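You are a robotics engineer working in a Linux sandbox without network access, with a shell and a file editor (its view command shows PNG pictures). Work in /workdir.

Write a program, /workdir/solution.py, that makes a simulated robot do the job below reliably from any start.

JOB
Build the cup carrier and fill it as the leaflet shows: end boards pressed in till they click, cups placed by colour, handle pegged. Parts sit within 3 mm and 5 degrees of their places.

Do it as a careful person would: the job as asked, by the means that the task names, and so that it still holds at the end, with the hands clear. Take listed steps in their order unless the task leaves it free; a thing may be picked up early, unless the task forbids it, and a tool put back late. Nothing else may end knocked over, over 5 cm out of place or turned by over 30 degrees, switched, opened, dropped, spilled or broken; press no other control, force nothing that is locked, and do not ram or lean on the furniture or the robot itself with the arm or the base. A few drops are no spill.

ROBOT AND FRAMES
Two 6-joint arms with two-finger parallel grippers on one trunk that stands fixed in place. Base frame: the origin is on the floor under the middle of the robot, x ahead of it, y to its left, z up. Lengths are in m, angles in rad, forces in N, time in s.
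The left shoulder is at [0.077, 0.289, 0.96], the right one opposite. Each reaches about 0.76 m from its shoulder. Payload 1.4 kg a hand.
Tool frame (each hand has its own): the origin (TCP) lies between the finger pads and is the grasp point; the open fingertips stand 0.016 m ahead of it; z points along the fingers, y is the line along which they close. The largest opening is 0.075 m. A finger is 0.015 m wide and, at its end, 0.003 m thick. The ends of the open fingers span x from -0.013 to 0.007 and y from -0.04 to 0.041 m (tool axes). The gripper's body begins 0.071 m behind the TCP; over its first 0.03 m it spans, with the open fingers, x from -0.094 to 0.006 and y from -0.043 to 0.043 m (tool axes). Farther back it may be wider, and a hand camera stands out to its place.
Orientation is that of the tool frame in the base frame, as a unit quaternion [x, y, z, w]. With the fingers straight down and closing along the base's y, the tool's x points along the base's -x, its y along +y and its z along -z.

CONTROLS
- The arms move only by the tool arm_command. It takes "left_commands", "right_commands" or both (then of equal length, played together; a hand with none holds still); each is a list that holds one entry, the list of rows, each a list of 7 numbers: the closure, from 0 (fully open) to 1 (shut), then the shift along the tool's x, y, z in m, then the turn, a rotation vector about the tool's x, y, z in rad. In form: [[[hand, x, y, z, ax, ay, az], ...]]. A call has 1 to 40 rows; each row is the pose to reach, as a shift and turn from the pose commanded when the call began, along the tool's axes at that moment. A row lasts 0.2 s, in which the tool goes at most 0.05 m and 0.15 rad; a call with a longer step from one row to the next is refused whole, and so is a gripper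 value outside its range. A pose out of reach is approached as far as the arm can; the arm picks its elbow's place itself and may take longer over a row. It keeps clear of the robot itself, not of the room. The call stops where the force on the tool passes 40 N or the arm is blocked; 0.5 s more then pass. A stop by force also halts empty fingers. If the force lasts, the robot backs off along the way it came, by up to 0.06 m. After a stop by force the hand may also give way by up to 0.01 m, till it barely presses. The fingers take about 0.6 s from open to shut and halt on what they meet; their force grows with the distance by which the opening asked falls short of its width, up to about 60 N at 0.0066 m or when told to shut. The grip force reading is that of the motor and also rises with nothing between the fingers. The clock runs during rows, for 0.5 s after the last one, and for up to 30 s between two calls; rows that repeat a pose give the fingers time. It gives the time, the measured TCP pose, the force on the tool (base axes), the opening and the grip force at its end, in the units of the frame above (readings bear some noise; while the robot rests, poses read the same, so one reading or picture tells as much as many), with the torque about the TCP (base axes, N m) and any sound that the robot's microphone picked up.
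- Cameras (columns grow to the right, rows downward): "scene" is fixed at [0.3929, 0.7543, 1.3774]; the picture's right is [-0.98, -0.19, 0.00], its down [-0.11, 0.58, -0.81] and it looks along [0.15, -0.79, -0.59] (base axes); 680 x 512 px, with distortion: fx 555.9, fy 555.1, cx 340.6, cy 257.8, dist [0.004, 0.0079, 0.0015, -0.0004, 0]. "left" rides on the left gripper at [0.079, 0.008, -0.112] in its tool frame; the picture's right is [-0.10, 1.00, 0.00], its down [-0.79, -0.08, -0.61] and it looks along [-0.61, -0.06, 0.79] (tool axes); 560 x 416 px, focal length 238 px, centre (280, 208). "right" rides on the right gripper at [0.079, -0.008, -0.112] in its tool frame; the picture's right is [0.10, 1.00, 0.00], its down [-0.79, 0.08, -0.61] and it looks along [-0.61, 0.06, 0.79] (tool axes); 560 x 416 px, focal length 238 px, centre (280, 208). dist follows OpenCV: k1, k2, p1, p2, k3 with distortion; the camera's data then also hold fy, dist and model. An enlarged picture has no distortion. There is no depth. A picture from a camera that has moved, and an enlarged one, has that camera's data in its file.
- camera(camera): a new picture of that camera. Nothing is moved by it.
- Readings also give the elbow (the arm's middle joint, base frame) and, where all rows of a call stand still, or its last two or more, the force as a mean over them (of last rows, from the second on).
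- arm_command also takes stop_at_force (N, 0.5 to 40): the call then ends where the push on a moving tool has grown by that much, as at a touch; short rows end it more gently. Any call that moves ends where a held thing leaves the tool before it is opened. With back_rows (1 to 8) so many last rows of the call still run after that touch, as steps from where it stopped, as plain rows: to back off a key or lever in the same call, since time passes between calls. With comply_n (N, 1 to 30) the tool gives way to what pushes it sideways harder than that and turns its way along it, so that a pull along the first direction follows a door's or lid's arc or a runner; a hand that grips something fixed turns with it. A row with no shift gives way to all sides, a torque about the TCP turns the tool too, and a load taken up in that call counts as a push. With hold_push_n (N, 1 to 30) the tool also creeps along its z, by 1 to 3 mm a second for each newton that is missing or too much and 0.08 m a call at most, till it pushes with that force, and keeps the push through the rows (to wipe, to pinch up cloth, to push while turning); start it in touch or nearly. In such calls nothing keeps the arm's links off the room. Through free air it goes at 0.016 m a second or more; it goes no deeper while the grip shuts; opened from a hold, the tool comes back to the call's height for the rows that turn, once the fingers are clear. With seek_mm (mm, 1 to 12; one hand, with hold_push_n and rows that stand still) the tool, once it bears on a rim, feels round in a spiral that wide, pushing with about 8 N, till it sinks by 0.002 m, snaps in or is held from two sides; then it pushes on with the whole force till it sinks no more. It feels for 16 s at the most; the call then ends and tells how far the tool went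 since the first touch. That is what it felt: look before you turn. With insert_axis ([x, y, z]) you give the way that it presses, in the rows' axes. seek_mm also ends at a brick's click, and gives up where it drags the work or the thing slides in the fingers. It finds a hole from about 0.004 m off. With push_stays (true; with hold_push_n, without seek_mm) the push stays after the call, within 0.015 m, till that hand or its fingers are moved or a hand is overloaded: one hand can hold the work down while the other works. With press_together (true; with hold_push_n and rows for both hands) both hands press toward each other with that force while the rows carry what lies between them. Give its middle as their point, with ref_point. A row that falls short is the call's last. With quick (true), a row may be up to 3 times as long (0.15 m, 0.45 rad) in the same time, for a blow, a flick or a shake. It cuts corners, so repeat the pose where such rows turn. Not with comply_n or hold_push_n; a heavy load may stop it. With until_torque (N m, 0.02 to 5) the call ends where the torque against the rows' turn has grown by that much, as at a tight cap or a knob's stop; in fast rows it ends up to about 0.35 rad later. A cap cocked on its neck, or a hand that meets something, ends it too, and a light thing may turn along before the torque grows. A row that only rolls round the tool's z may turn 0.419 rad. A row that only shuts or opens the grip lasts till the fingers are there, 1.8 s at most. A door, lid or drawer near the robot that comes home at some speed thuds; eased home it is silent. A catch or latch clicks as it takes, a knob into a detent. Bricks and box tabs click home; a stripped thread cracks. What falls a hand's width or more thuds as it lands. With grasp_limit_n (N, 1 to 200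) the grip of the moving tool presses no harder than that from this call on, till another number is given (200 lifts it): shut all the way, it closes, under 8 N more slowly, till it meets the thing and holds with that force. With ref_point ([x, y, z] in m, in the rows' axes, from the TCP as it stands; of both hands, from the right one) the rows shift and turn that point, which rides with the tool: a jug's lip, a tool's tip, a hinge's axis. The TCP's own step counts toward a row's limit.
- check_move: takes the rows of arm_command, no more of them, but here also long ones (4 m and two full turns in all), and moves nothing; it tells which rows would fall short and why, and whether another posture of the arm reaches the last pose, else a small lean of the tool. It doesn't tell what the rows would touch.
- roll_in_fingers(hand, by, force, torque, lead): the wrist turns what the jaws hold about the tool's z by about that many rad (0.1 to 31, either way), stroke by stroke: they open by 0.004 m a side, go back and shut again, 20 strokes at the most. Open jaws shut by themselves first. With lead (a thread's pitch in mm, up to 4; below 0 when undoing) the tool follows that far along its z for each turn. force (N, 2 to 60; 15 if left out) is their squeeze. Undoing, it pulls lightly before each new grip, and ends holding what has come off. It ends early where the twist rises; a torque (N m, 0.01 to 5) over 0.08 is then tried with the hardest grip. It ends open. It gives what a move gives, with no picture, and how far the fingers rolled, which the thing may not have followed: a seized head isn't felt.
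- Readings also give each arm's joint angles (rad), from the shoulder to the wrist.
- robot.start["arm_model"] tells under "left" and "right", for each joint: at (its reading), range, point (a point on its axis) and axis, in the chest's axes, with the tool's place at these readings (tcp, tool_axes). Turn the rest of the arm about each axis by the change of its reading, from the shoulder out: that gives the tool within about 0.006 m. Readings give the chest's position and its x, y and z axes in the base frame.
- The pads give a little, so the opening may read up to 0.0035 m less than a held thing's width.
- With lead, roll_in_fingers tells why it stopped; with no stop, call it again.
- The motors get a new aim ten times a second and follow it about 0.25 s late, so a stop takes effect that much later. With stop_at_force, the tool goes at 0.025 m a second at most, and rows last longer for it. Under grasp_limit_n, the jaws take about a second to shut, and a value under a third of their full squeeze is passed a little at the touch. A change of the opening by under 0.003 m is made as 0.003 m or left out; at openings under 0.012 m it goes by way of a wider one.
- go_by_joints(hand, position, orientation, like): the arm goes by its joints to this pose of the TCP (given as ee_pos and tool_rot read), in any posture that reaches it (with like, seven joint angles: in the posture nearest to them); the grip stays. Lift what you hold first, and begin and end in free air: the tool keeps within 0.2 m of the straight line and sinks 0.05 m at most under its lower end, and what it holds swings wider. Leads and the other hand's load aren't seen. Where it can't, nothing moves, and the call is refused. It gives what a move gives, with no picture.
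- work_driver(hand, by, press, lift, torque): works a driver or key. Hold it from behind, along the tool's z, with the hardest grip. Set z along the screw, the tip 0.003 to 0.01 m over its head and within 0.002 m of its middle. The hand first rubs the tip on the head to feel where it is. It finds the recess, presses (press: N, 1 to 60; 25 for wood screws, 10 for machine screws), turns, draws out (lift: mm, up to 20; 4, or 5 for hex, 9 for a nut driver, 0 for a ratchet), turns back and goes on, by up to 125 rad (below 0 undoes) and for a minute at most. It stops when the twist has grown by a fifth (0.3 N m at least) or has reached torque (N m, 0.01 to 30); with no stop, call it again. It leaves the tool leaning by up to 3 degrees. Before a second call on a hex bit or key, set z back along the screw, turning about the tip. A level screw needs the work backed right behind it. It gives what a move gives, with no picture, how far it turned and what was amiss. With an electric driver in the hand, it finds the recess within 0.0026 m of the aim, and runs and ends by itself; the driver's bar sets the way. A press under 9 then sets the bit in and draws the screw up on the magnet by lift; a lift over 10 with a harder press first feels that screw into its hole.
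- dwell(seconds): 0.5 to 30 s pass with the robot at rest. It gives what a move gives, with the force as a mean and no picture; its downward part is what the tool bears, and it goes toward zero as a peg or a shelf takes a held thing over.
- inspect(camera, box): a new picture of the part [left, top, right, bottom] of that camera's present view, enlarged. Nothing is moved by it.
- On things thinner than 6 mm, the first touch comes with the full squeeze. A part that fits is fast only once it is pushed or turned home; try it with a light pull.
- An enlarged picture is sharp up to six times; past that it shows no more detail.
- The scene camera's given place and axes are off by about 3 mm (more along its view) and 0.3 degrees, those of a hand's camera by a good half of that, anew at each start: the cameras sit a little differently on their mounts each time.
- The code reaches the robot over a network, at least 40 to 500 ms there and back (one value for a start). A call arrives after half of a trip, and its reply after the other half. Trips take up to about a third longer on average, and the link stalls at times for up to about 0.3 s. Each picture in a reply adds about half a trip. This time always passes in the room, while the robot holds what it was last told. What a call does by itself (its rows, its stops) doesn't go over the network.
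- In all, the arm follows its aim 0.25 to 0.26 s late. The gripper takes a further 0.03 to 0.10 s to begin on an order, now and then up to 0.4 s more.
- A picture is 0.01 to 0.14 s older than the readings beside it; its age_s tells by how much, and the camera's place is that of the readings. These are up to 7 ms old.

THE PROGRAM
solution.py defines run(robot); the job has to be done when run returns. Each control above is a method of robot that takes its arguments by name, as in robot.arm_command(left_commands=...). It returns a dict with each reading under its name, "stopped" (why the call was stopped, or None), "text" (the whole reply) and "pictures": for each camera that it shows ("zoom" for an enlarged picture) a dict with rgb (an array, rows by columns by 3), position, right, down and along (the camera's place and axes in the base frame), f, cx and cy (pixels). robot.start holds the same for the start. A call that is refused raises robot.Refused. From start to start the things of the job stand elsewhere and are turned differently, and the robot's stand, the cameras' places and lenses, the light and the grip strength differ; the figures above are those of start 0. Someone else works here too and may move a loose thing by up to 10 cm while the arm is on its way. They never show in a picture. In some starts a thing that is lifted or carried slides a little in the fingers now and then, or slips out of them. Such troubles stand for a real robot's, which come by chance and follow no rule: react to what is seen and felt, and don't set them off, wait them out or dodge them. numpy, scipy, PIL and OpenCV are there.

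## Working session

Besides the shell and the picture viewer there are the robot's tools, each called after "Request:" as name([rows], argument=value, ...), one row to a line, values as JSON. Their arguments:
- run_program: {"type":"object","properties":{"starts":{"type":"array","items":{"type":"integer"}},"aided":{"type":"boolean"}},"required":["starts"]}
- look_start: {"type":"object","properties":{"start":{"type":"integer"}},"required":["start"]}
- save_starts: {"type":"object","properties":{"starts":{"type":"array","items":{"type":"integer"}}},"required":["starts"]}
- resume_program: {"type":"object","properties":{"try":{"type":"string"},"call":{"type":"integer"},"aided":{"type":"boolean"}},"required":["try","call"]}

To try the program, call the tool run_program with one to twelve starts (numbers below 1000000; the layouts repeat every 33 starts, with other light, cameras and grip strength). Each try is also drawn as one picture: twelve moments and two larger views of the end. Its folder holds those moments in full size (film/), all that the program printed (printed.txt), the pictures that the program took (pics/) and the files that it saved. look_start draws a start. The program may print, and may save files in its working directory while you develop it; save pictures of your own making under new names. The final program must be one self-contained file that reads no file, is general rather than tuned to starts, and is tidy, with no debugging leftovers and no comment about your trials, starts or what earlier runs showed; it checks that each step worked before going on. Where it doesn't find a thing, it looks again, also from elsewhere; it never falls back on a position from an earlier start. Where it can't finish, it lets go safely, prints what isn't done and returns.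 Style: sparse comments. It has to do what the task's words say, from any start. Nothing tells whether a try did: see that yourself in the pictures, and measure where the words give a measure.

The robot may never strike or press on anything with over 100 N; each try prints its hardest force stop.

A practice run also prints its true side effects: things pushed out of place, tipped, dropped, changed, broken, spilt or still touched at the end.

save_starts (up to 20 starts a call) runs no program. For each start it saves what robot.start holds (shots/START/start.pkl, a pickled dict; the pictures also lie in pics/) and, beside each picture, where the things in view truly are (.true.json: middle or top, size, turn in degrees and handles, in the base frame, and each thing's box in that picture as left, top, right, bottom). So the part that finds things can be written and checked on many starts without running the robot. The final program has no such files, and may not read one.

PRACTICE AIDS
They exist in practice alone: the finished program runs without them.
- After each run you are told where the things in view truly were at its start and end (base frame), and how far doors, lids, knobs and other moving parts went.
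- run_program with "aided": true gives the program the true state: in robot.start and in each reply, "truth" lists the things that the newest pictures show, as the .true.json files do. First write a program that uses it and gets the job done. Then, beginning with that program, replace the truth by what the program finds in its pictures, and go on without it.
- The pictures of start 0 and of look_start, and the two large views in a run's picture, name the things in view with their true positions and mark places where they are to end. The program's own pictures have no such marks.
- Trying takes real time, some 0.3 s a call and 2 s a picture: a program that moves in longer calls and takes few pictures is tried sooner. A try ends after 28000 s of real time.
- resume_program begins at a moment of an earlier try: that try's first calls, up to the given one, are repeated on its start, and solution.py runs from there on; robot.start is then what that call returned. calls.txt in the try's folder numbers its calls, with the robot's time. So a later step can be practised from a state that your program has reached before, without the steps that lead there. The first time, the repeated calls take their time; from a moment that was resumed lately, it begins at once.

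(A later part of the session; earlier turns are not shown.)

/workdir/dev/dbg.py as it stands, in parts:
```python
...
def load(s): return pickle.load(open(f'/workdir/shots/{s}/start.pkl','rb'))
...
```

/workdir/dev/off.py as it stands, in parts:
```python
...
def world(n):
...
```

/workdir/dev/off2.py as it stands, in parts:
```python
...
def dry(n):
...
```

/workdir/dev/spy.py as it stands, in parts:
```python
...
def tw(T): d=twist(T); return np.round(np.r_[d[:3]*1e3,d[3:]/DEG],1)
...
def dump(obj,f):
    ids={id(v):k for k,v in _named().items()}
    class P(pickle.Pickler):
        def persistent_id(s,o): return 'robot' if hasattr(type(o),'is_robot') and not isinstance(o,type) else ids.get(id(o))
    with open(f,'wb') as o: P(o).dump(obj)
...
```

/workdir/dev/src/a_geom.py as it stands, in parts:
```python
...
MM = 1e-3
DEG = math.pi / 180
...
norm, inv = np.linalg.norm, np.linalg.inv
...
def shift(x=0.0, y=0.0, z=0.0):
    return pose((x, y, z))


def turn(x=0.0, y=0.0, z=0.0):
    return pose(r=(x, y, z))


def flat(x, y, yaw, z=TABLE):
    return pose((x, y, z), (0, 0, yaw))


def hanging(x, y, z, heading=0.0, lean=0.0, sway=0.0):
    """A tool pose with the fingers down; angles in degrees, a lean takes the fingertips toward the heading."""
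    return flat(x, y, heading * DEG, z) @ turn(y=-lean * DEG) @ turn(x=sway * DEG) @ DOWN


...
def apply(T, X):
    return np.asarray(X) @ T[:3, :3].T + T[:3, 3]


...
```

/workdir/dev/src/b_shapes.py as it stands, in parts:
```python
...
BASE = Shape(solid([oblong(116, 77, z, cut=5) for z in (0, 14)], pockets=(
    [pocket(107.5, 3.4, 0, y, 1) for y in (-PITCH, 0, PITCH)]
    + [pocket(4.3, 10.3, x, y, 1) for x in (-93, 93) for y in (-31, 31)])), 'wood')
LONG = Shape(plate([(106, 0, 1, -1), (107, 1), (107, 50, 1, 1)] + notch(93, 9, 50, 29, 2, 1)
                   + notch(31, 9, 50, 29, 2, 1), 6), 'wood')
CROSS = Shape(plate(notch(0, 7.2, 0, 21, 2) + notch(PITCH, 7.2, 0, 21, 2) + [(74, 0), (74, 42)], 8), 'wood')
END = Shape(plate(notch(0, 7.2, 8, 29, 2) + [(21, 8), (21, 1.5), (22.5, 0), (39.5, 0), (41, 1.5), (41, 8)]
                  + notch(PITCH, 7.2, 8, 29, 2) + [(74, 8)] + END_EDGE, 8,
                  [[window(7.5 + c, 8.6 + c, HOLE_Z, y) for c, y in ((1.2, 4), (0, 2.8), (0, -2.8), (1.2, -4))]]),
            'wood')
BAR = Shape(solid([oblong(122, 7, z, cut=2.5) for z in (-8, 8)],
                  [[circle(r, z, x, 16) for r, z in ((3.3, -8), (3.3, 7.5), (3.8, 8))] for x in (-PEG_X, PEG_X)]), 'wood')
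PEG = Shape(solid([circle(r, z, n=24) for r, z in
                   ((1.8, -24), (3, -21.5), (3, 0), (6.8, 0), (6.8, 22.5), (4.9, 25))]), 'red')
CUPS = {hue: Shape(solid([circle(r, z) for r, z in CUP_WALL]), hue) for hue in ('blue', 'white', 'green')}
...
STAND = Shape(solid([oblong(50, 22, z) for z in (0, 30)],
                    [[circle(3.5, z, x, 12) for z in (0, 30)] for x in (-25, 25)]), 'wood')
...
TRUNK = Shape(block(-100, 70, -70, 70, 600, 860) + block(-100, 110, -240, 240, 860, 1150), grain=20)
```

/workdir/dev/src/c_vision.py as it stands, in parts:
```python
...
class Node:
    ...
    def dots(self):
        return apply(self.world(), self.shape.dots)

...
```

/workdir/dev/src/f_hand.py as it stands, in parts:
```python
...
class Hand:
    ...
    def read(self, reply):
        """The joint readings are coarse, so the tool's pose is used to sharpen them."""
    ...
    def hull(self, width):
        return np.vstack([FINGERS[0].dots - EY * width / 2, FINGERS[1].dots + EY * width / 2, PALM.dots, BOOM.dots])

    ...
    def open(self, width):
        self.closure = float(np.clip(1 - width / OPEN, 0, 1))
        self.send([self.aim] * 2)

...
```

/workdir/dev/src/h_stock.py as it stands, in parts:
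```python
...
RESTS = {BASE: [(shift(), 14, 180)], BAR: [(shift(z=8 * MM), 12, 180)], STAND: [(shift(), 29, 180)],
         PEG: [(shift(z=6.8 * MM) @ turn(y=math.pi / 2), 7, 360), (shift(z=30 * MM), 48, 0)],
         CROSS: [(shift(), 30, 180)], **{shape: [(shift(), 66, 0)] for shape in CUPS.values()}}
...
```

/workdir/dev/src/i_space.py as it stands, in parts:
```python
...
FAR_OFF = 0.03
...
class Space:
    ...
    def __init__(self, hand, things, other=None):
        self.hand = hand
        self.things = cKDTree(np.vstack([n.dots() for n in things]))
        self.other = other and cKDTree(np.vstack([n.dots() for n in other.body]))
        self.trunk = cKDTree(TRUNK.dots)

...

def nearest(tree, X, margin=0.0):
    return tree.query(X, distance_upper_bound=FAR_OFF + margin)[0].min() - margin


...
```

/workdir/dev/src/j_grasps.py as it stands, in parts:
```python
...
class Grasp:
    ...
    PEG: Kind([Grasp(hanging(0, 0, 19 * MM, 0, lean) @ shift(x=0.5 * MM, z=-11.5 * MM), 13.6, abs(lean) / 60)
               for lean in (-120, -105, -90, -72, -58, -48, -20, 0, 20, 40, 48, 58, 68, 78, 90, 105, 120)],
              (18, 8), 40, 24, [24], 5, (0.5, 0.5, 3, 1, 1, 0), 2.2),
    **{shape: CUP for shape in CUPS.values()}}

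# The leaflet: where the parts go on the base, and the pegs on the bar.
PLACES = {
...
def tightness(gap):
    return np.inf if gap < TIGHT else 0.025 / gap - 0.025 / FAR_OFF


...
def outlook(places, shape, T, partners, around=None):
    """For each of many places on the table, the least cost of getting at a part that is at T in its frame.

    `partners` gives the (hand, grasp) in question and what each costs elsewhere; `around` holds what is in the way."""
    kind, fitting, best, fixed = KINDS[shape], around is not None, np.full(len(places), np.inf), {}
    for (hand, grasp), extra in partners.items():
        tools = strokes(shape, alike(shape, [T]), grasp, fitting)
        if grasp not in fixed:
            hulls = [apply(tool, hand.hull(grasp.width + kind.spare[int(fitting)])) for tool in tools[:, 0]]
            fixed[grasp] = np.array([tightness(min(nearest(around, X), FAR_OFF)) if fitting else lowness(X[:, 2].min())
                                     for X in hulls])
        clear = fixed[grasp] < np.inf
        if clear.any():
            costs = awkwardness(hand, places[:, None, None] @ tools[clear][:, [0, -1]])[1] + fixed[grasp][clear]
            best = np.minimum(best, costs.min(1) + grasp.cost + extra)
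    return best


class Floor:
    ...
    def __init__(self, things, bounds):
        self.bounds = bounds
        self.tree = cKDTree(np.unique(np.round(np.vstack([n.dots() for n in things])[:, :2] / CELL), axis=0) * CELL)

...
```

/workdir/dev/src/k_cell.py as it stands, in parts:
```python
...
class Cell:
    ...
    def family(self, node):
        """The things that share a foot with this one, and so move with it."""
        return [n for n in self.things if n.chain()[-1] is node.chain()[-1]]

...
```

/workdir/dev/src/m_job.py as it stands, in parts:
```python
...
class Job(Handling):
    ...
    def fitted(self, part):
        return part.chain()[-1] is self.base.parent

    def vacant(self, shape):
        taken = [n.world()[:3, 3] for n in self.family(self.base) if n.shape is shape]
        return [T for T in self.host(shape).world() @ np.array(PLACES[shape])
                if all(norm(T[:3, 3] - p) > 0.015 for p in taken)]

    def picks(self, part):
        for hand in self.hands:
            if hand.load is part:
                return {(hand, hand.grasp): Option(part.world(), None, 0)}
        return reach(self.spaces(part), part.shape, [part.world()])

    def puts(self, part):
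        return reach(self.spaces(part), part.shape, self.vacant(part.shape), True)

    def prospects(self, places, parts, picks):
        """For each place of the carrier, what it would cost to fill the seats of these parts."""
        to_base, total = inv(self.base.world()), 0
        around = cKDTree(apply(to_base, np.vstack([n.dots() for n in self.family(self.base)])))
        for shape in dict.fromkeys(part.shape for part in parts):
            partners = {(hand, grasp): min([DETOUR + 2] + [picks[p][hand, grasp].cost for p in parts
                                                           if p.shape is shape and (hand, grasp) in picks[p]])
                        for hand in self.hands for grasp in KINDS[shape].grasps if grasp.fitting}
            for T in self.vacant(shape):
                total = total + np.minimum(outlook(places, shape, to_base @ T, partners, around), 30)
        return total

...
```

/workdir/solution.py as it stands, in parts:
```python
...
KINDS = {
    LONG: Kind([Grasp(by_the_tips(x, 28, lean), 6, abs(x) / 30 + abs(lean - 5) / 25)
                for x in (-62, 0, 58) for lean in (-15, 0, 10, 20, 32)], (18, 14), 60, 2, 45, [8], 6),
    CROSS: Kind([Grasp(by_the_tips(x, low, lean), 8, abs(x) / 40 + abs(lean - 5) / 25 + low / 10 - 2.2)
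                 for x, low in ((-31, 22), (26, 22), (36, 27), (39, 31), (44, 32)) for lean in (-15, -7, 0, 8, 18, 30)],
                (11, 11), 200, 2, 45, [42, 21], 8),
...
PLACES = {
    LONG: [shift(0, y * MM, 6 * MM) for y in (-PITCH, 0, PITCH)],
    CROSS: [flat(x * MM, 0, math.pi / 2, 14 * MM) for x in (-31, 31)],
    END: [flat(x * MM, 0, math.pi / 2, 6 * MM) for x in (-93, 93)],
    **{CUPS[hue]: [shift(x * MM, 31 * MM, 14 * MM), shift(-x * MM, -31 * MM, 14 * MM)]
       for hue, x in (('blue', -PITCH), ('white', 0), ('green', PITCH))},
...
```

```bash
        """A stroke of shut fingers that swings one end of a far bar toward the robot."""
        floor, outline = Floor([n for n in self.things if n is not bar], self.bounds), sparse(BAR.dots, 0.01)
        spaces, best = self.spaces(bar), (np.inf, None)
        for space, T, angle in itertools.product(spaces, alike(BAR, [bar.world()]), (15, 28, 42)):
            hand, hull = space.hand, space.hand.hull(0)
            shoulder = apply(inv(T), hand.limbs[0].T[:3, 3])
            side = -np.sign(shoulder[1])
            swings = [T @ shift(x=0.07) @ turn(z=side * a * DEG) @ shift(x=-0.07) for a in np.linspace(0, angle, 5)]
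            if floor.room(np.array(swings[1:]), outline).min() < 0.006:
                continue
            after = min([12] + [o.cost + key[1].cost for key, o in reach(spaces, BAR, swings[-1:]).items()])
            after += 25 * norm(apply(swings[-1], [-0.1, 0, 0]) - hand.limbs[0].T[:3, 3])
            for heading, lean in itertools.product(range(-45, 46, 15), (10, 20, 30, 37, 43, 48)):
                tool = hanging(0, 0, 0, math.atan2(-shoulder[1], -0.1 - shoulder[0]) / DEG + heading, lean)
                X = apply(tool, hull)
                tips = X[X[:, 2] < X[:, 2].min() + 0.016]
                if norm(tips[:, :2], axis=1).max() > 0.05:
                    continue
                x, y, _ = tips[np.argmin(side * tips[:, 1])]
                tool = shift(-0.1 - x, side * 0.015 - y, -0.005 - X[:, 2].min()) @ tool
                tools = [pose((S @ tool)[:3, 3], (T @ tool)[:3, :3]) for S in swings]
                away = shift(*(side * 0.012 * swings[-1][:3, 1])) @ tools[-1]
                joints, cost = awkwardness(hand, np.array([shift(z=HOVER) @ tools[0], *tools, away, shift(z=HOVER) @ away]))
                cost = cost + after + 8 * tool[1, 2] ** 2
                if cost < best[0] and min(space.gap(q, hull, 0) for q in joints) > 0.008:
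                    best = cost, (hand, joints, swings[-1])
        spy('rake', round(best[0], 1), best[1] and (tw(bar.world()), tw(best[1][2]), best[1][0].name))  #DBG
        return best[1]

    def put(self, hand, option):
        self.make_room(hand, option.joints)
        self.travel(hand, option.joints[-1])
        host = self.host(hand.load.shape)
        Fitting(self, hand, seated(inv(host.world()) @ option.part, host, KINDS[hand.load.shape].play)).run()

    def advance(self, parts):
        """Does the next thing that brings one of these parts nearer to its seat."""
        held = [hand.load for hand in self.hands if hand.load]
        for part in parts:
            if part not in self.things:
                self.find_again(part)
        picks = {part: self.picks(part) for part in held or parts}
        if not held and self.drags < 3 and (plan := self.plan_drag(parts, picks)):
            self.drags += 1
            return self.drag(*plan)
        puts = {part: self.puts(part) for part in picks}
        plans = {part: pair(picks[part], puts[part]) for part in picks}
        part = min(plans, key=lambda p: plans[p][0] + 5 * (p.shape.hue == 'white'))
        plan, direct = plans[part], True
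        if plan[0] > 11:
            for p in picks:
                relay = self.plan_relay(p, picks[p], puts[p])
                if relay[0] + 1 < plan[0]:
                    part, plan, direct = p, relay, False
        cost, hand, grasp, pick, put = plan
        if hand is None:
            if part.shape is BAR and not held and (plan := self.plan_rake(part)):
                return self.rake(part, *plan)
            raise Failed(f'the {part.name} is out of reach')
        spy('PLAN', part.name, hand.name, direct, round(cost, 1), tw(grasp.T), pick.gap, put.gap, put.joints[0])  #DBG
        if not held:
            self.take(part, hand, grasp, pick)
        self.put(hand, put) if direct else self.set_down(hand, put)

    def recover(self, upset):
        lost = upset.lost
        for hand in self.hands:
            if lost and hand.load is lost:
                lost.parent, lost.T = Node('foot', T=levelled(shift(*lost.middle())), play=LOOSE), np.eye(4)
                hand.load = None
                hand.open(hand.grasp.width + 0.015)
        if lost:
            self.find_again(lost)

    def work(self):
        for step in self.steps:
            self.drags, upset = 0, None
            for _ in range(8 + 3 * len(step)):
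                parts = [part for part in step if not self.fitted(part)]
                if not parts:
                    break
                checkpoint(self)  #DBG
                try:
                    if upset:
                        upset, last = None, upset
                        self.recover(last)
                    self.advance(parts)
                except Upset as trouble:
                    print(trouble)
                    spy('UPSET', trouble)  #DBG
                    upset = trouble
            else:
                raise Failed(f'the {parts[0].name} could not be put in')
        for hand in self.hands:
            self.park(hand)


def run(robot):
    job = Job(robot)
    job.begin()
    job.work()
E
cd ..; cat >> spy.py <<'E'
def spy_views(*a): pass
E
cat >> live.py <<'E'
def spy_views(views,family,known):
    cv2.imwrite(f'look{PX.n:04d}.jpg',draw(views[-1],family,family+known,1)[...,::-1])
    for v in views: v.tones={}
    dump((views,family,known),f'find{PX.n:04d}.pkl')
E
python - <<'E'
s=open('/workdir/dev/src/l_handling.py').read()
s=s.replace('''        self.look([(hand, corners(part) + [[[-1, -1, 0]], [[1, 1, 0]]] * np.full(3, 0.06))][:1] and
                  [(hand, np.vstack([corners(part) + 0.06 * d for d in (EX, EY, -EX, -EY)]))], subject=part)
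''','''        self.look([(hand, np.vstack([corners(part) + 0.06 * d for d in (EX, EY, -EX, -EY)]))], subject=part)
''')
open('/workdir/dev/src/l_handling.py','w').write(s)
E
cat > off2.py <<'E'
from off import *
VERB=len(sys.argv)>2
if not VERB: spy=lambda *a:None;import dbg;dbg.spy=spy
class Dry(Job):
    def go(s,hand,q):
        s.make_room(hand,[q]);p=s.way_to(hand,q)
        if p is None: s.park(s.other(hand));p=s.way_to(hand,q)
        if p is None: s.out+='(noway)'
        hand.q=hand.goal=q;hand.refresh()
    def park(s,h): h.q=h.goal=backward(h.side,stance(h,PARKED))[0];h.refresh()
    def take(s,part,hand,grasp,pick):
        hand.width=grasp.width+KINDS[part.shape].spare[0];s.go(hand,pick.joints[-1]);s.c=pick.cost+grasp.cost;s.hold(part,hand,grasp);hand.width=grasp.width
    def put(s,hand,o):
        s.go(hand,o.joints[-1]);p=hand.load;host=s.host(p.shape);p.parent=seated(inv(host.world())@o.part,host,KINDS[p.shape].play);p.T=np.eye(4);hand.load=None
        s.out+=f' {p.name}{hand.name[0]}{s.c+o.cost:.0f}'
    def set_down(s,hand,o):
        s.go(hand,o.joints[-1]);p=hand.load;rest=RESTS[p.shape][0][0]
        p.parent=Node('foot',T=flat(*o.part[:2,3],yaw_of(o.part) if p.shape is not PEG else math.atan2(*o.part[1::-1,2])),play=LOOSE);p.T=rest;hand.load=None
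        s.out+=f' ~{p.name}{hand.name[0]}{s.c+o.cost:.0f}'
    def drag(s,handle,hand,grasp,pick,st):
        s.go(hand,pick.joints[-1]);hand.q=hand.joints_for(shift(z=HOVER)@st[-1]@inv(st[0])@pick.part@grasp.T)[0];hand.refresh()
        s.base.parent.T=st[-1];s.out+=f' [{st[-1][0,3]:.2f},{st[-1][1,3]:.2f},{wrap(yaw_of(st[-1])/DEG-90,180)+90:.0f}]'
    def rake(s,bar,hand,joints,T):
        s.go(hand,joints[0]);hand.q=joints[-1];hand.refresh();bar.parent.T=T@inv(bar.T);s.out+=' RAKE'+hand.name[0]
def dry(n):
    H,S=world(n);J=Dry.__new__(Dry);J.hands=H;J.things=S.things;J.base=S.base;J.bar=S.bar
    E=pickle.load(open('env.pkl','rb'))[n];J.bounds=E['bounds'];J.things.append(loose('leaflet',LEAFLET,E['leaflet']))
    if E['stand'] is not None: J.things.append(loose('stand',STAND,E['stand']))
    J.steps=[S.plates[:3],S.plates[3:5],S.plates[5:],S.cups,[S.bar],S.pegs];B=S.base.world()
    J.out=f'{n:2d} [{B[0,3]:.2f},{B[1,3]:.2f},{wrap(yaw_of(B)/DEG-90,180)+90:.0f}]';t=time.time()
    try: J.work()
    except Failed as e: J.out+=' FAILED '+str(e)
    print(J.out,f'({time.time()-t:.0f}s)',flush=True);return J
if __name__=='__main__':
    for n in eval(sys.argv[1]): dry(n)
E
python - <<'E'
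import json
T=json.load(open('/workdir/shots/0/pics/000_scene.true.json'));print([ (t['name'],t['centre']) for t in T['things']][:30], T.keys())
E
cat t25.py
```

```text
[('carrier base', [0.545, 0.001, 0.737]), ('long slat', [0.549, 0.226, 0.761]), ('long slat', [0.565, 0.194, 0.761]), ('long slat', [0.582, 0.162, 0.761]), ('cross slat', [0.515, 0.29, 0.757]), ('cross slat', [0.532, 0.258, 0.757]), ('tall tea cup', [0.396, -0.245, 0.766]), ('tall tea cup', [0.543, -0.332, 0.766]), ('tall tea cup', [0.428, -0.321, 0.766]), ('tall tea cup', [0.518, -0.185, 0.766]), ('tall tea cup', [0.609, -0.191, 0.766]), ('tall tea cup', [0.589, -0.418, 0.766]), ('handle bar', [0.653, -0.356, 0.738]), ('handle peg', [0.379, -0.417, 0.737]), ('handle peg', [0.496, -0.498, 0.737]), ('end board', [0.482, 0.354, 0.805])] dict_keys(['time_s', 'things'])
from t12 import *
import dbg
for n in SS[int(sys.argv[1])::2]:
    t=time.time();log=[];dbg.spy=lambda *a:log.append(a)
    b,V=views(n);base=loose('base',BASE,b.T);tr=truth(n);off=b.T[:2,3]-[x for x in tr if x['name']=='carrier base'][0]['centre'][:2]
    try:S=Stock(V,base)
    except Failed as e: print(n,e,log);continue
    print(n,[(a[0],np.round(a[1],2).tolist()) for a in log if a[0] in('standing','peg','leaflet','peg block')],[round(1e3*min([norm(p.middle()[:2]-off-x['centre'][:2]) for x in tr if 'peg' in x['name']] or [1])) for p in S.pegs],round(time.time()-t),flush=True)
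    pickle.dump(dict(bounds=S.bounds,T=[(x.name,x.world()) for x in S.things]),open(f'st{n}.pkl','wb'))
```

```bash
cd /workdir/dev; cat > mkenv.py <<'E'
from off import *
E={}
for n in range(33):
    H,S=world(n);x=min(min(t.dots()[:,0].min() for t in S.things)-.03,S.base.world()[0,3]-.16)
    E[n]=dict(bounds=np.array([[x,-.6],[x+.7,.6]]),leaflet=flat(2,0,0),stand=None)
    if os.path.exists(f'st{n}.pkl'):
        d=pickle.load(open(f'st{n}.pkl','rb'));T=dict(d['T']);E[n]=dict(bounds=d['bounds'],leaflet=T['leaflet'],stand=T['peg block']);print(n,d['bounds'].ravel(),round(x,2),tw(T['leaflet']))
pickle.dump(E,open('env.pkl','wb'))
E
python mkenv.py; export OMP_NUM_THREADS=1; timeout 550 python off2.py [0,1,3,5,12] > o0 2>&1 & timeout 550 python off2.py [14,15,16,21,28] > o1 2>&1; wait; cat o0 o1
```

```text
0 [ 0.324 -0.57   0.992  0.478] 0.33 [745.3  31.8 730.    0.   -0.   -7.2]
1 [ 0.314 -0.572  0.984  0.474] 0.29 [ 764.7 -102.6  730.     0.    -0.     7.1]
3 [ 0.322 -0.612  0.994  0.438] 0.31 [762.3 -88.6 730.    0.   -0.    1.5]
5 [ 0.316 -0.48   0.988  0.572] 0.31 [752.2 112.6 730.    0.   -0.    7.5]
12 [ 0.206 -0.512  0.882  0.538] 0.2 [631.7  80.8 730.   -0.   -0.    0.3]
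14 [ 0.218 -0.472  0.89   0.576] 0.18 [622.6 150.1 730.   -0.   -0.  -16.9]
15 [ 0.31  -0.52   0.978  0.526] 0.29 [783.1  87.3 730.   -0.   -0.    2.3]
16 [ 0.304 -0.564  0.968  0.48 ] 0.29 [ 752.5 -105.3  730.    -0.    -0.     7.9]
21 [ 0.356 -0.508  0.996  0.542] 0.34 [801.4 -44.  730.    0.   -0.    2.8]
28 [ 0.162 -0.518  0.836  0.532] 0.15 [583.5 114.6 730.   -0.   -0.  -11.9]
 0 [0.55,0.00,2] Ll3 Ll4 Lr5 [0.42,-0.00,92] Xl3 Xl8 El3 El3 cr2 cr3 cr4 cr1 cr7 cr2 RAKEr Br8 ~pr5 pr6 ~pr6 pr7 (243s)
 1 [0.45,-0.01,9] Ll2 Ll2 Ll3 Xl3 Xl8 El4 El4 cr2 cr3 cr5 cr1 [0.48,-0.02,84] cr5 cr2 RAKEr Br7 pr6 ~pr3 pl6 (228s)
14 [0.36,0.03,135] Ll2 Ll2 Ll2 Xl3 Xl9 El3 El2 cr2 cr2 cr5 cr5 cr2 cr3 [0.36,-0.00,105] Br5 pr6 FAILED the p is out of reach (233s)
15 [0.60,-0.06,174] Ll4 [0.46,-0.00,144] Ll2 Ll2 [0.42,0.00,84] Xl3 Xl8 El3 El2 cr2 cr3 cr5 cr1 cr1 cr7 Br9 pr7 FAILED the p is out of reach (237s)
```

```bash
cd /workdir/dev; export OMP_NUM_THREADS=1; cat > t33.py <<'E'
import sys;sys.argv=sys.argv[:1]
from off2 import *
import cProfile,pstats
pr=cProfile.Profile();pr.enable();J=dry(14);pr.disable();dump(J,'J14.pkl') if 0 else None
pstats.Stats(pr).sort_stats('cumulative').print_stats(22)
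p=[p for p in J.steps[-1] if not J.fitted(p)][0]
print(tw(p.world()),[(tw(T)) for T in J.vacant(PEG)],{(k[0].name,tuple(tw(k[1].T))):round(o.cost,1) for k,o in J.picks(p).items()},{(k[0].name,tuple(tw(k[1].T))):round(o.cost,1) for k,o in J.puts(p).items()})
E
python t33.py 2>&1 | cut -c1-2500 | sed 's/np.float64//g'
```

```text
14 [0.36,0.03,135] Ll2 Ll2 Ll2 Xl3 Xl9 El3 El2 cr2 cr2 cr5 cr5 cr2 cr3 [0.36,-0.00,105] Br5 pr6 FAILED the p is out of reach (224s)
         14870269 function calls (14850745 primitive calls) in 224.373 seconds

   Ordered by: cumulative time
   List reduced from 285 to 22 due to restriction <22>

   ncalls  tottime  percall  cumtime  percall filename:lineno(function)
        1    0.000    0.000  224.373  224.373 /workdir/dev/off2.py:25(dry)
        1    0.001    0.001  224.365  224.365 /workdir/dev/src/m_job.py:181(work)
       17    0.001    0.000  224.364   13.198 /workdir/dev/src/m_job.py:142(advance)
    91315  198.196    0.002  200.347    0.002 /workdir/dev/src/i_space.py:28(nearest)
    26188    0.368    0.000  190.786    0.007 /workdir/dev/src/i_space.py:16(gap)
      109    0.278    0.003  143.490    1.316 /workdir/dev/src/j_grasps.py:107(reach)
       60    0.003    0.000  117.265    1.954 /workdir/dev/src/m_job.py:35(puts)
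      340    0.012    0.000   47.331    0.139 /workdir/dev/src/i_space.py:23(passes)
     1849    0.006    0.000   47.278    0.026 {built-in method builtins.all}
     7435    0.019    0.000   47.271    0.006 /workdir/dev/src/i_space.py:25(<genexpr>)
       31    0.001    0.000   46.786    1.509 /workdir/dev/off2.py:5(go)
       31    0.002    0.000   46.345    1.495 /workdir/dev/src/k_cell.py:28(way_to)
       31    0.003    0.000   45.963    1.483 /workdir/dev/src/i_space.py:41(route)
       17    0.027    0.002   41.423    2.437 /workdir/dev/src/m_job.py:50(plan_drag)
       69    0.002    0.000   28.695    0.416 /workdir/dev/src/i_space.py:49(<genexpr>)
       15    0.001    0.000   26.772    1.785 /workdir/dev/off2.py:13(put)
       22    0.093    0.004   23.412    1.064 /workdir/dev/src/m_job.py:38(prospects)
       44    0.146    0.003   23.271    0.529 /workdir/dev/src/j_grasps.py:132(outlook)
       38    0.003    0.000   20.599    0.542 /workdir/dev/src/m_job.py:29(picks)
       15    0.000    0.000   18.406    1.227 /workdir/dev/off2.py:11(take)
    52914    1.083    0.000    9.053    0.000 /workdir/dev/src/d_kin.py:9(links)
   675909    1.664    0.000    7.575    0.000 /workdir/dev/src/a_geom.py:49(pose)


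[ 297.  -383.   736.8   11.8   89.4  -11.8] [array([332.3, 103.4, 866. ,   0. ,   0. , 105. ])] {} {('left', ((10.8), (0.0), (23.0), (-0.0), (-108.0), (-0.0))): (4.7), ('left', ((9.5), (0.0), (25.5), (-0.0), (-122.0), (-0.0))): (3.9), ('left', ((8.2), (0.0), (27.1), (-0.0), (-132.0), (-0.0))): (3.6), ('left', ((3.5), (0.0), (30.0), (-0.0), (-160.0), (-0.0))): (3.5), ('left', ((-0.5), (0.0), (30.5), (0.0), (180.0), (0.0))): (2.3), ('left', ((-4.4), (0.0), (29.6), (0.0), (160.0), (0.0))): (2.2), ('left', ((-7.8), (0.0), (27.5), (0.0), (140.0), (0.0))): (2.2), ('left', ((-8.9), (0.0), (26.3), (0.0), (132.0), (0.0))): (2.3), ('left', ((-10.0), (0.0), (24.7), (0.0), (122.0), (0.0))): (2.6), ('left', ((-10.8), (0.0), (22.8), (0.0), (112.0), (0.0))): (2.9), ('left', ((-11.4), (0.0), (20.9), (0.0), (102.0), (0.0))): (3.7), ('right', ((8.2), (0.0), (27.1), (-0.0), (-132.0), (-0.0))): (5.5), ('right', ((3.5), (0.0), (30.0), (-0.0), (-160.0), (-0.0))): (4.5), ('right', ((-4.4), (0.0), (29.6), (0.0), (160.0), (0.0))): (3.6), ('right', ((-7.8), (0.0), (27.5), (0.0), (140.0), (0.0))): (3.1), ('right', ((-8.9), (0.0), (26.3), (0.0), (132.0), (0.0))): (3.1), ('right', ((-10.0), (0.0), (24.7), (0.0), (122.0), (0.0))): (4.0), ('right', ((-10.8), (0.0), (22.8), (0.0), 
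```

```bash
cd /workdir/dev
export OMP_NUM_THREADS=1; cat > t34.py <<'E'
from off import *
H,S=world(14);h=H[1];B=S.base.world()
D=np.vstack([n.dots() for n in S.things]+[apply(B@T,s.dots) for s in (LONG,CROSS,END) for T in PLACES[s]]);print(len(D),len(h.hull(.05)))
g=CUP.grasps[2];Xs=[apply(B@PLACES[CUPS['blue']][0]@R@shift(z=z)@g.T,h.hull(.055)) for R in CUP.turns for z in (0,.06,.12)]
def prog(tree,X,st):
    b=.03
    for k in st: b=min(b,tree.query(X[::k],distance_upper_bound=b)[0].min())
    return b
for kw in ({},dict(balanced_tree=False),dict(balanced_tree=False,compact_nodes=False),dict(leafsize=64,balanced_tree=False),dict(leafsize=64,balanced_tree=False,compact_nodes=False)):
    t=time.time();tr=cKDTree(D,**kw);o=[round(time.time()-t,3)]
    for st in ([1],[13,1],[41,7,1]):
        t=time.time();r=[prog(tr,X,st) for X in Xs];o.append(round((time.time()-t)/len(Xs)*1e3,2))
    print(kw,o)
E=pickle.load(open('env.pkl','rb'))
for n in (0,1,3,5,12,14,15,16,21,28):
    d=pickle.load(open(f'st{n}.pkl','rb'));st=cKDTree(apply(E[n]['stand'],STAND.dots))
    print(n,[(round(st.query(apply(T,PEG.dots))[0].min()*1e3),round(st.query(apply(T,[0,0,.012]))[0]*1e3),round(T[2,2])) for k,T in d['T'] if k=='peg'])
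E
python t34.py
```

```text
54649 4397
{} [0.013, 3.02, 0.98, 0.91]
{'balanced_tree': False} [0.008, 2.43, 0.83, 0.82]
{'balanced_tree': False, 'compact_nodes': False} [0.006, 1.03, 0.54, 0.56]
{'leafsize': 64, 'balanced_tree': False} [0.007, 2.17, 0.83, 0.83]
{'leafsize': 64, 'balanced_tree': False, 'compact_nodes': False} [0.005, 1.01, 0.58, 0.59]
0 [(42, 50, 0), (27, 49, 0)]
1 [(24, 35, 0), (44, 55, 0)]
3 [(46, 71, 0), (1, 23, 0)]
5 [(37, 62, 0), (0, 12, 1)]
12 [(74, 87, 0), (1, 13, 1)]
14 [(84, 115, 0), (6, 42, 0)]
15 [(49, 59, 0), (6, 20, 0)]
16 [(0, 12, 1), (81, 91, 0)]
21 [(7, 14, 0), (24, 56, 0)]
28 [(57, 69, 0), (55, 68, 0)]
```

```bash
cd /workdir/dev; python - <<'E'
import re,glob
for f in ('i_space','j_grasps','k_cell','m_job'):
    s=open(f'src/{f}.py').read()
    s=re.sub(r'cKDTree\(np.vstack\(\[n.dots\(\) for n in ([\w.]+)\]\)\)',r'tree_of(*(n.dots() for n in \1))',s)
    s=s.replace('cKDTree(TRUNK.dots)','tree_of(TRUNK.dots)').replace('cKDTree(apply(to_base, np.vstack([n.dots() for n in self.family(self.base)])))','tree_of(*(apply(to_base, n.dots()) for n in self.family(self.base)))')
    s=s.replace('self.tree = cKDTree(','self.tree = tree_of(')
    s=s.replace('''def nearest(tree, X, margin=0.0):
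    return tree.query(X, distance_upper_bound=FAR_OFF + margin)[0].min() - margin
''','''def tree_of(*clouds):
    return cKDTree(np.vstack(clouds), balanced_tree=False, compact_nodes=False)


def nearest(tree, X, margin=0.0):
    bound = FAR_OFF + margin
    for points in (X[::13], X):
        bound = min(bound, tree.query(points, distance_upper_bound=bound)[0].min())
    return bound - margin
''').replace("tightness(min(nearest(around, X), FAR_OFF))","tightness(nearest(around, X))")
    s=s.replace('''               for lean in (-120, -105, -90, -72, -58, -48, -20, 0, 20, 40, 48, 58, 68, 78, 90, 105, 120)],
''','''               for lean in (-120, -105, -90, -72, -58, -48, -20, 0, 20, 40, 48, 58, 68, 78, 90, 105, 120)]
              + [Grasp(hanging(0, 0, z * MM, 0, lean) @ turn(z=roll * DEG) @ shift(z=-11.5 * MM), width, 2, False)
                 for z, lean, roll, width in ((6, 90, 0, 13.6), (6, -90, 0, 13.6), (6, 120, 0, 13.6),
                                              (0.5, 90, 90, 49), (0.5, 90, -90, 49))],
''').replace("(18, 8), 40, 24, [24]","(13, 8), 40, 24, [24]")
    open(f'src/{f}.py','w').write(s)
s=open('off2.py').read()
s=s.replace("    J.steps=","""    if os.path.exists(f'st{n}.pkl'):
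        for p,T in zip(S.pegs,[T for k,T in pickle.load(open(f'st{n}.pkl','rb'))['T'] if k=='peg']): p.T=RESTS[PEG][int(T[2,2]>.5)][0];p.parent.T=T@inv(p.T)
    J.steps=""")
open('off2.py','w').write(s)
E
grep -n cKDTree src/*; export OMP_NUM_THREADS=1; timeout 570 python off2.py [3,5,12,14,2,4,6,7,8,9] > o0 2>&1 & timeout 570 python off2.py [15,16,21,28,10,11,13,17,18,19] > o1 2>&1; wait; cat o0 o1
```

```text
src/a_geom.py:8:from scipy.spatial import cKDTree
src/i_space.py:29:    return cKDTree(np.vstack(clouds), balanced_tree=False, compact_nodes=False)
 3 [0.52,-0.05,10] Ll3 [0.48,-0.04,145] Ll2 Ll2 [0.46,-0.04,10] Xl3 Xl8 [0.46,-0.02,175] El4 El6 cr2 cr3 cr5 cr6 cr1 cr2 FAILED the B is out of reach (51s)
 5 [0.54,0.09,87] Ll2 [0.42,0.06,102] Ll2 Ll2 Xl3 Xl8 El3 El2 cr2 cr3 [0.40,0.06,87] cr4 cr1 cr7 cr2 Br6 pr4 ~pr7 pr6 (61s)
12 [0.42,-0.00,97] Ll2 Ll2 Ll3 Xl3 Xl9 El3 El4 cr2 cr3 cr5 cr1 cr2 cr7 Bl9 pr4 pr8 (55s)
14 [0.36,0.03,135] Ll2 Ll2 Ll2 Xl3 Xl9 El3 El2 cr2 cr2 cr5 cr5 cr2 cr3 [0.36,-0.00,105] Br5 pr6 ~pr2 pr6 (72s)
 2 [0.47,0.02,179] Ll2 Ll2 Ll3 Xl3 Xl9 El3 El4 cr2 cr3 cl4 cr5 cr1 cr3 RAKEr RAKEr RAKEr RAKEr RAKEr RAKEr RAKEr RAKEr RAKEr RAKEr RAKEr FAILED the B could not be put in (54s)
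 4 [0.52,-0.02,80] Ll3 [0.46,0.00,140] Ll2 Ll2 [0.40,0.00,80] Xl3 Xl8 El4 El2 cr2 cr3 cr4 cr5 cr1 cr2 RAKEr Br7 pr3 pr7 (65s)
 6 [0.47,0.05,148] Ll2 Ll2 Ll2 Xl3 ~Xl5 Xr3 El3 El4 cl3 cr4 [0.40,0.02,13] cr4 cr5 cr1 cr3 RAKEr RAKEr RAKEr RAKEr RAKEr RAKEr RAKEr RAKEr RAKEr RAKEr RAKEr FAILED the B could not be put in (70s)
 7 [0.47,-0.02,97] Ll2 Ll3 Ll3 Xl3 Xl8 [0.38,0.02,142] El3 El3 cr2 cr2 cr5 cl5 cr1 cr3 [0.38,0.02,67] Br5 pr2 pr6 (61s)
 8 [0.47,0.02,17] Ll2 Ll2 Ll3 Xl3 Xl8 El3 [0.38,-0.00,17] El1 cr2 cr3 cr4 cr5 cr1 cr2 RAKEr RAKEr RAKEr RAKEr RAKEr RAKEr RAKEr RAKEr RAKEr RAKEr RAKEr FAILED the B could not be put in (68s)
15 [0.60,-0.06,174] Ll4 [0.46,-0.00,144] Ll2 Ll2 [0.42,0.00,84] Xl3 Xl8 El3 El2 cr2 cr3 cr5 cr1 cr1 cr7 Br9 pr8 pr9 (62s)
16 [0.47,-0.02,38] Ll2 [0.40,0.00,98] Ll2 Ll2 Xl3 Xl8 El4 El2 cr2 cr3 cr1 cr7 cr2 ~cr3 cr4 RAKEr ~Br2 Br5 pr4 pr10 (63s)
21 [0.55,0.01,165] Ll3 Ll3 Ll3 [0.50,0.02,30] Xl3 Xl8 [0.50,0.04,150] El3 El4 [0.50,0.02,30] cr2 cr4 cr5 cr2 cr4 ~cr3 cr4 FAILED the B is out of reach (48s)
28 [0.40,0.05,9] Ll2 Ll2 Ll2 Xl3 Xl11 El3 El2 cr2 cr3 cr4 cr6 cr1 cl2 [0.42,0.08,84] Bl6 pr5 pr9 (155s)
10 [0.47,-0.02,101] Ll2 Ll3 Ll3 Xl3 Xl8 El3 [0.40,0.02,41] El1 cr2 cr3 cr4 cr5 cr1 cr3 RAKEr RAKEr RAKEr RAKEr RAKEr RAKEr RAKEr RAKEr RAKEr RAKEr RAKEr FAILED the B could not be put in (67s)
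11 [0.52,-0.06,0] Ll2 Ll3 [0.38,0.00,165] Ll2 Xl3 Xl9 El4 El2 cr2 cr3 cr4 cr6 cr1 cr2 RAKEr [0.38,-0.00,60] Br7 pr6 ~pr4 pr6 (68s)
13 [0.46,0.05,145] Ll2 Ll2 Ll2 Xl3 ~Xl5 Xr3 El3 El3 cl3(noway) [0.44,-0.02,175] cr2 cr6 cr6 cr1 cr4 RAKEl FAILED the B is out of reach (52s)
```

```bash
cd /workdir/dev; export OMP_NUM_THREADS=1; cat > t35.py <<'E'
from off import *
H,S=world(14)
xs=[.32,.36,.40,.44,.48,.52];yaws=np.arange(0,180,15)
P=np.array([flat(x,y,a*DEG) for x in xs for y in (0,.06) for a in yaws])
built=[BASE.dots]
def show(name,c):
    print(name,'yaw',yaws,'| y=.06');c=np.minimum(c,99).reshape(len(xs),2,-1)
    for x,r in zip(xs,c): print(x,' | '.join(' '.join(f'{v:2.0f}' for v in q) for q in r))
def part(shape,hs,gs=None): return {(h,g):0 for h in hs for g in (gs or KINDS[shape].grasps) if g.fitting}
built+=[apply(T,LONG.dots) for T in PLACES[LONG]]
show('X2 left',np.min([outlook(P,CROSS,T,part(CROSS,H[:1],KINDS[CROSS].grasps[12:15]),tree_of(*built)) for T in PLACES[CROSS]],0))
built+=[apply(T,s.dots) for s in (CROSS,END) for T in PLACES[s]]
show('corner cups right',np.max([outlook(P,CUPS['blue'],T,part(CUPS['blue'],H[1:]),tree_of(*built)) for h in('blue','green') for T in PLACES[CUPS[h]]],0))
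built+=[apply(T,s.dots) for s in CUPS.values() for T in PLACES[s]]
show('bar right',outlook(P,BAR,PLACES[BAR][0],part(BAR,H[1:]),tree_of(*built)))
built+=[apply(PLACES[BAR][0],BAR.dots)]
gs=[g for g in KINDS[PEG].grasps if abs(g.T[2,2])<.7]
show('pegs right',np.max([outlook(P,PEG,PLACES[BAR][0]@T,part(PEG,H[1:],gs),tree_of(*built)) for T in PLACES[PEG]],0))
for g in KINDS[BAR].grasps[:6]: print(tw(g.T),round(1e3*nearest(tree_of(*built[:-1]),apply(PLACES[BAR][0]@g.T,H[0].hull(.026))),1))
E
python t35.py
```

```text
X2 left yaw [  0  15  30  45  60  75  90 105 120 135 150 165] | y=.06
0.32  6  6  6  6  6  6  6  6  6  6  6  6 |  6  6  6  6  6  6  6  6  6  6  6  6
0.36  6  7  7  8  7  7  6  6  6  6  6  6 |  6  6  6  6  6  6  6  6  6  6  6  6
0.4  7  9 99 99 99 99  8  6  6  6  6  7 |  6  6  6  7  7  7  6  6  6  6  6  6
0.44  9 99 99 99 99 99 99  9  6  6  6  6 |  6  7 99 99 99 99  8  7  7  6  6  6
0.48  9 99 99 99 99 99 99 99  7  6  6  6 |  8 99 99 99 99 99 99 99  8  6  6  6
0.52  9 99 99 99 99 99 99 99  8  7 99  7 |  7 99 99 99 99 99 99 99  8  6  7  6
corner cups right yaw [  0  15  30  45  60  75  90 105 120 135 150 165] | y=.06
0.32  3  3  3  3  3  3  3  3  3  2  3  3 |  4  3  3  3  3  3  3  3  4  3  3  4
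0.36  3  3  3  3  3  3  3  3  3  2  3  3 |  3  3  3  3  3  3  3  4  4  4  4  5
0.4  3  3  3  3  3  3  3  4  3  3  4  4 |  3  3  3  3  3  3  3 99 99  5 99 99
0.44  3  3  3  3  3  3  3  5  6  6  4  3 | 99  3  3  3  3  3 99 99 99 99 99 99
0.48  3  3  3  3  3  4 99 99 99 99 99 99 | 99 99  3  3  4 99 99 99 99 99 99 99
0.52 99  3  3  3 99 99 99 99 99 99 99 99 | 99 99 99 99 99 99 99 99 99 99 99 99
bar right yaw [  0  15  30  45  60  75  90 105 120 135 150 165] | y=.06
0.32  6 99  7 99  7  7  7  5  4 99  6  4 |  5  6  5  5  5  5  6  6  4 99 99  5
0.36  7  6  5 99  5  6  7  4  6 99  6  4 |  6  5  5  6  5  5  6  5  6 99 99  4
0.4  6  5  5  6  5  5  7  4 99 99  6  5 |  6  5  4  5  5  5  5  5 99 99 99  4
0.44  5  5  5  6  5  5  6  5 99 99  6  6 |  5  5  4  5  4  5  5  5 99 99 99  5
0.48  5  4  5  5  5  5  6 99 99 99  6  6 |  5  4  4  5  4  5  5 99 99 99 99  6
0.52  5  4  5  4  4  5  6 99 99 99 99  5 |  5  4  4  4  4  5  6 99 99 99 99  6
pegs right yaw [  0  15  30  45  60  75  90 105 120 135 150 165] | y=.06
0.32  4  4  3  3  3  3  4  4  4  5  4  4 |  4  4  3  3  3  3  4  4  4  5  5  4
0.36  4  4  3  3  3  4  4  4  4  4  4  4 |  4  4  3  3  3  3  4  4  4  5  5  4
0.4  4  3  3  3  3  4  4  4  4  5  4  4 |  4  4  3  3  3  4  4  4  4  5  4  4
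0.44  4  3  3  3  3  4  4  4  5  5  4  4 |  4  4  3  3  3  4  4  5  5  5  5  5
0.48  4  3  3  3  3  4  4  5  5  6  5  4 |  5  4  4  4  4  5  5  5  6  6  5  5
0.52  5  4  5  4  4  5  5  5  6  6  5  5 |  5  4  5  5  4  5  5  5  7  7  5  5
[-116.4    0.    11.3    0.   145.     0. ] 4.9
[-117.7    0.    10.7    0.   138.     0. ] 6.4
[-114.2    0.    11.2  177.3   -0.    31.3] 5.7
[-111.5    0.    11.1  179.3   -0.    15.7] 5.5
[-108.8    0.    10.5  180.    -0.     0. ] 5.3
[-106.     0.    11.4 -179.3    0.    15.7] 2.4
```

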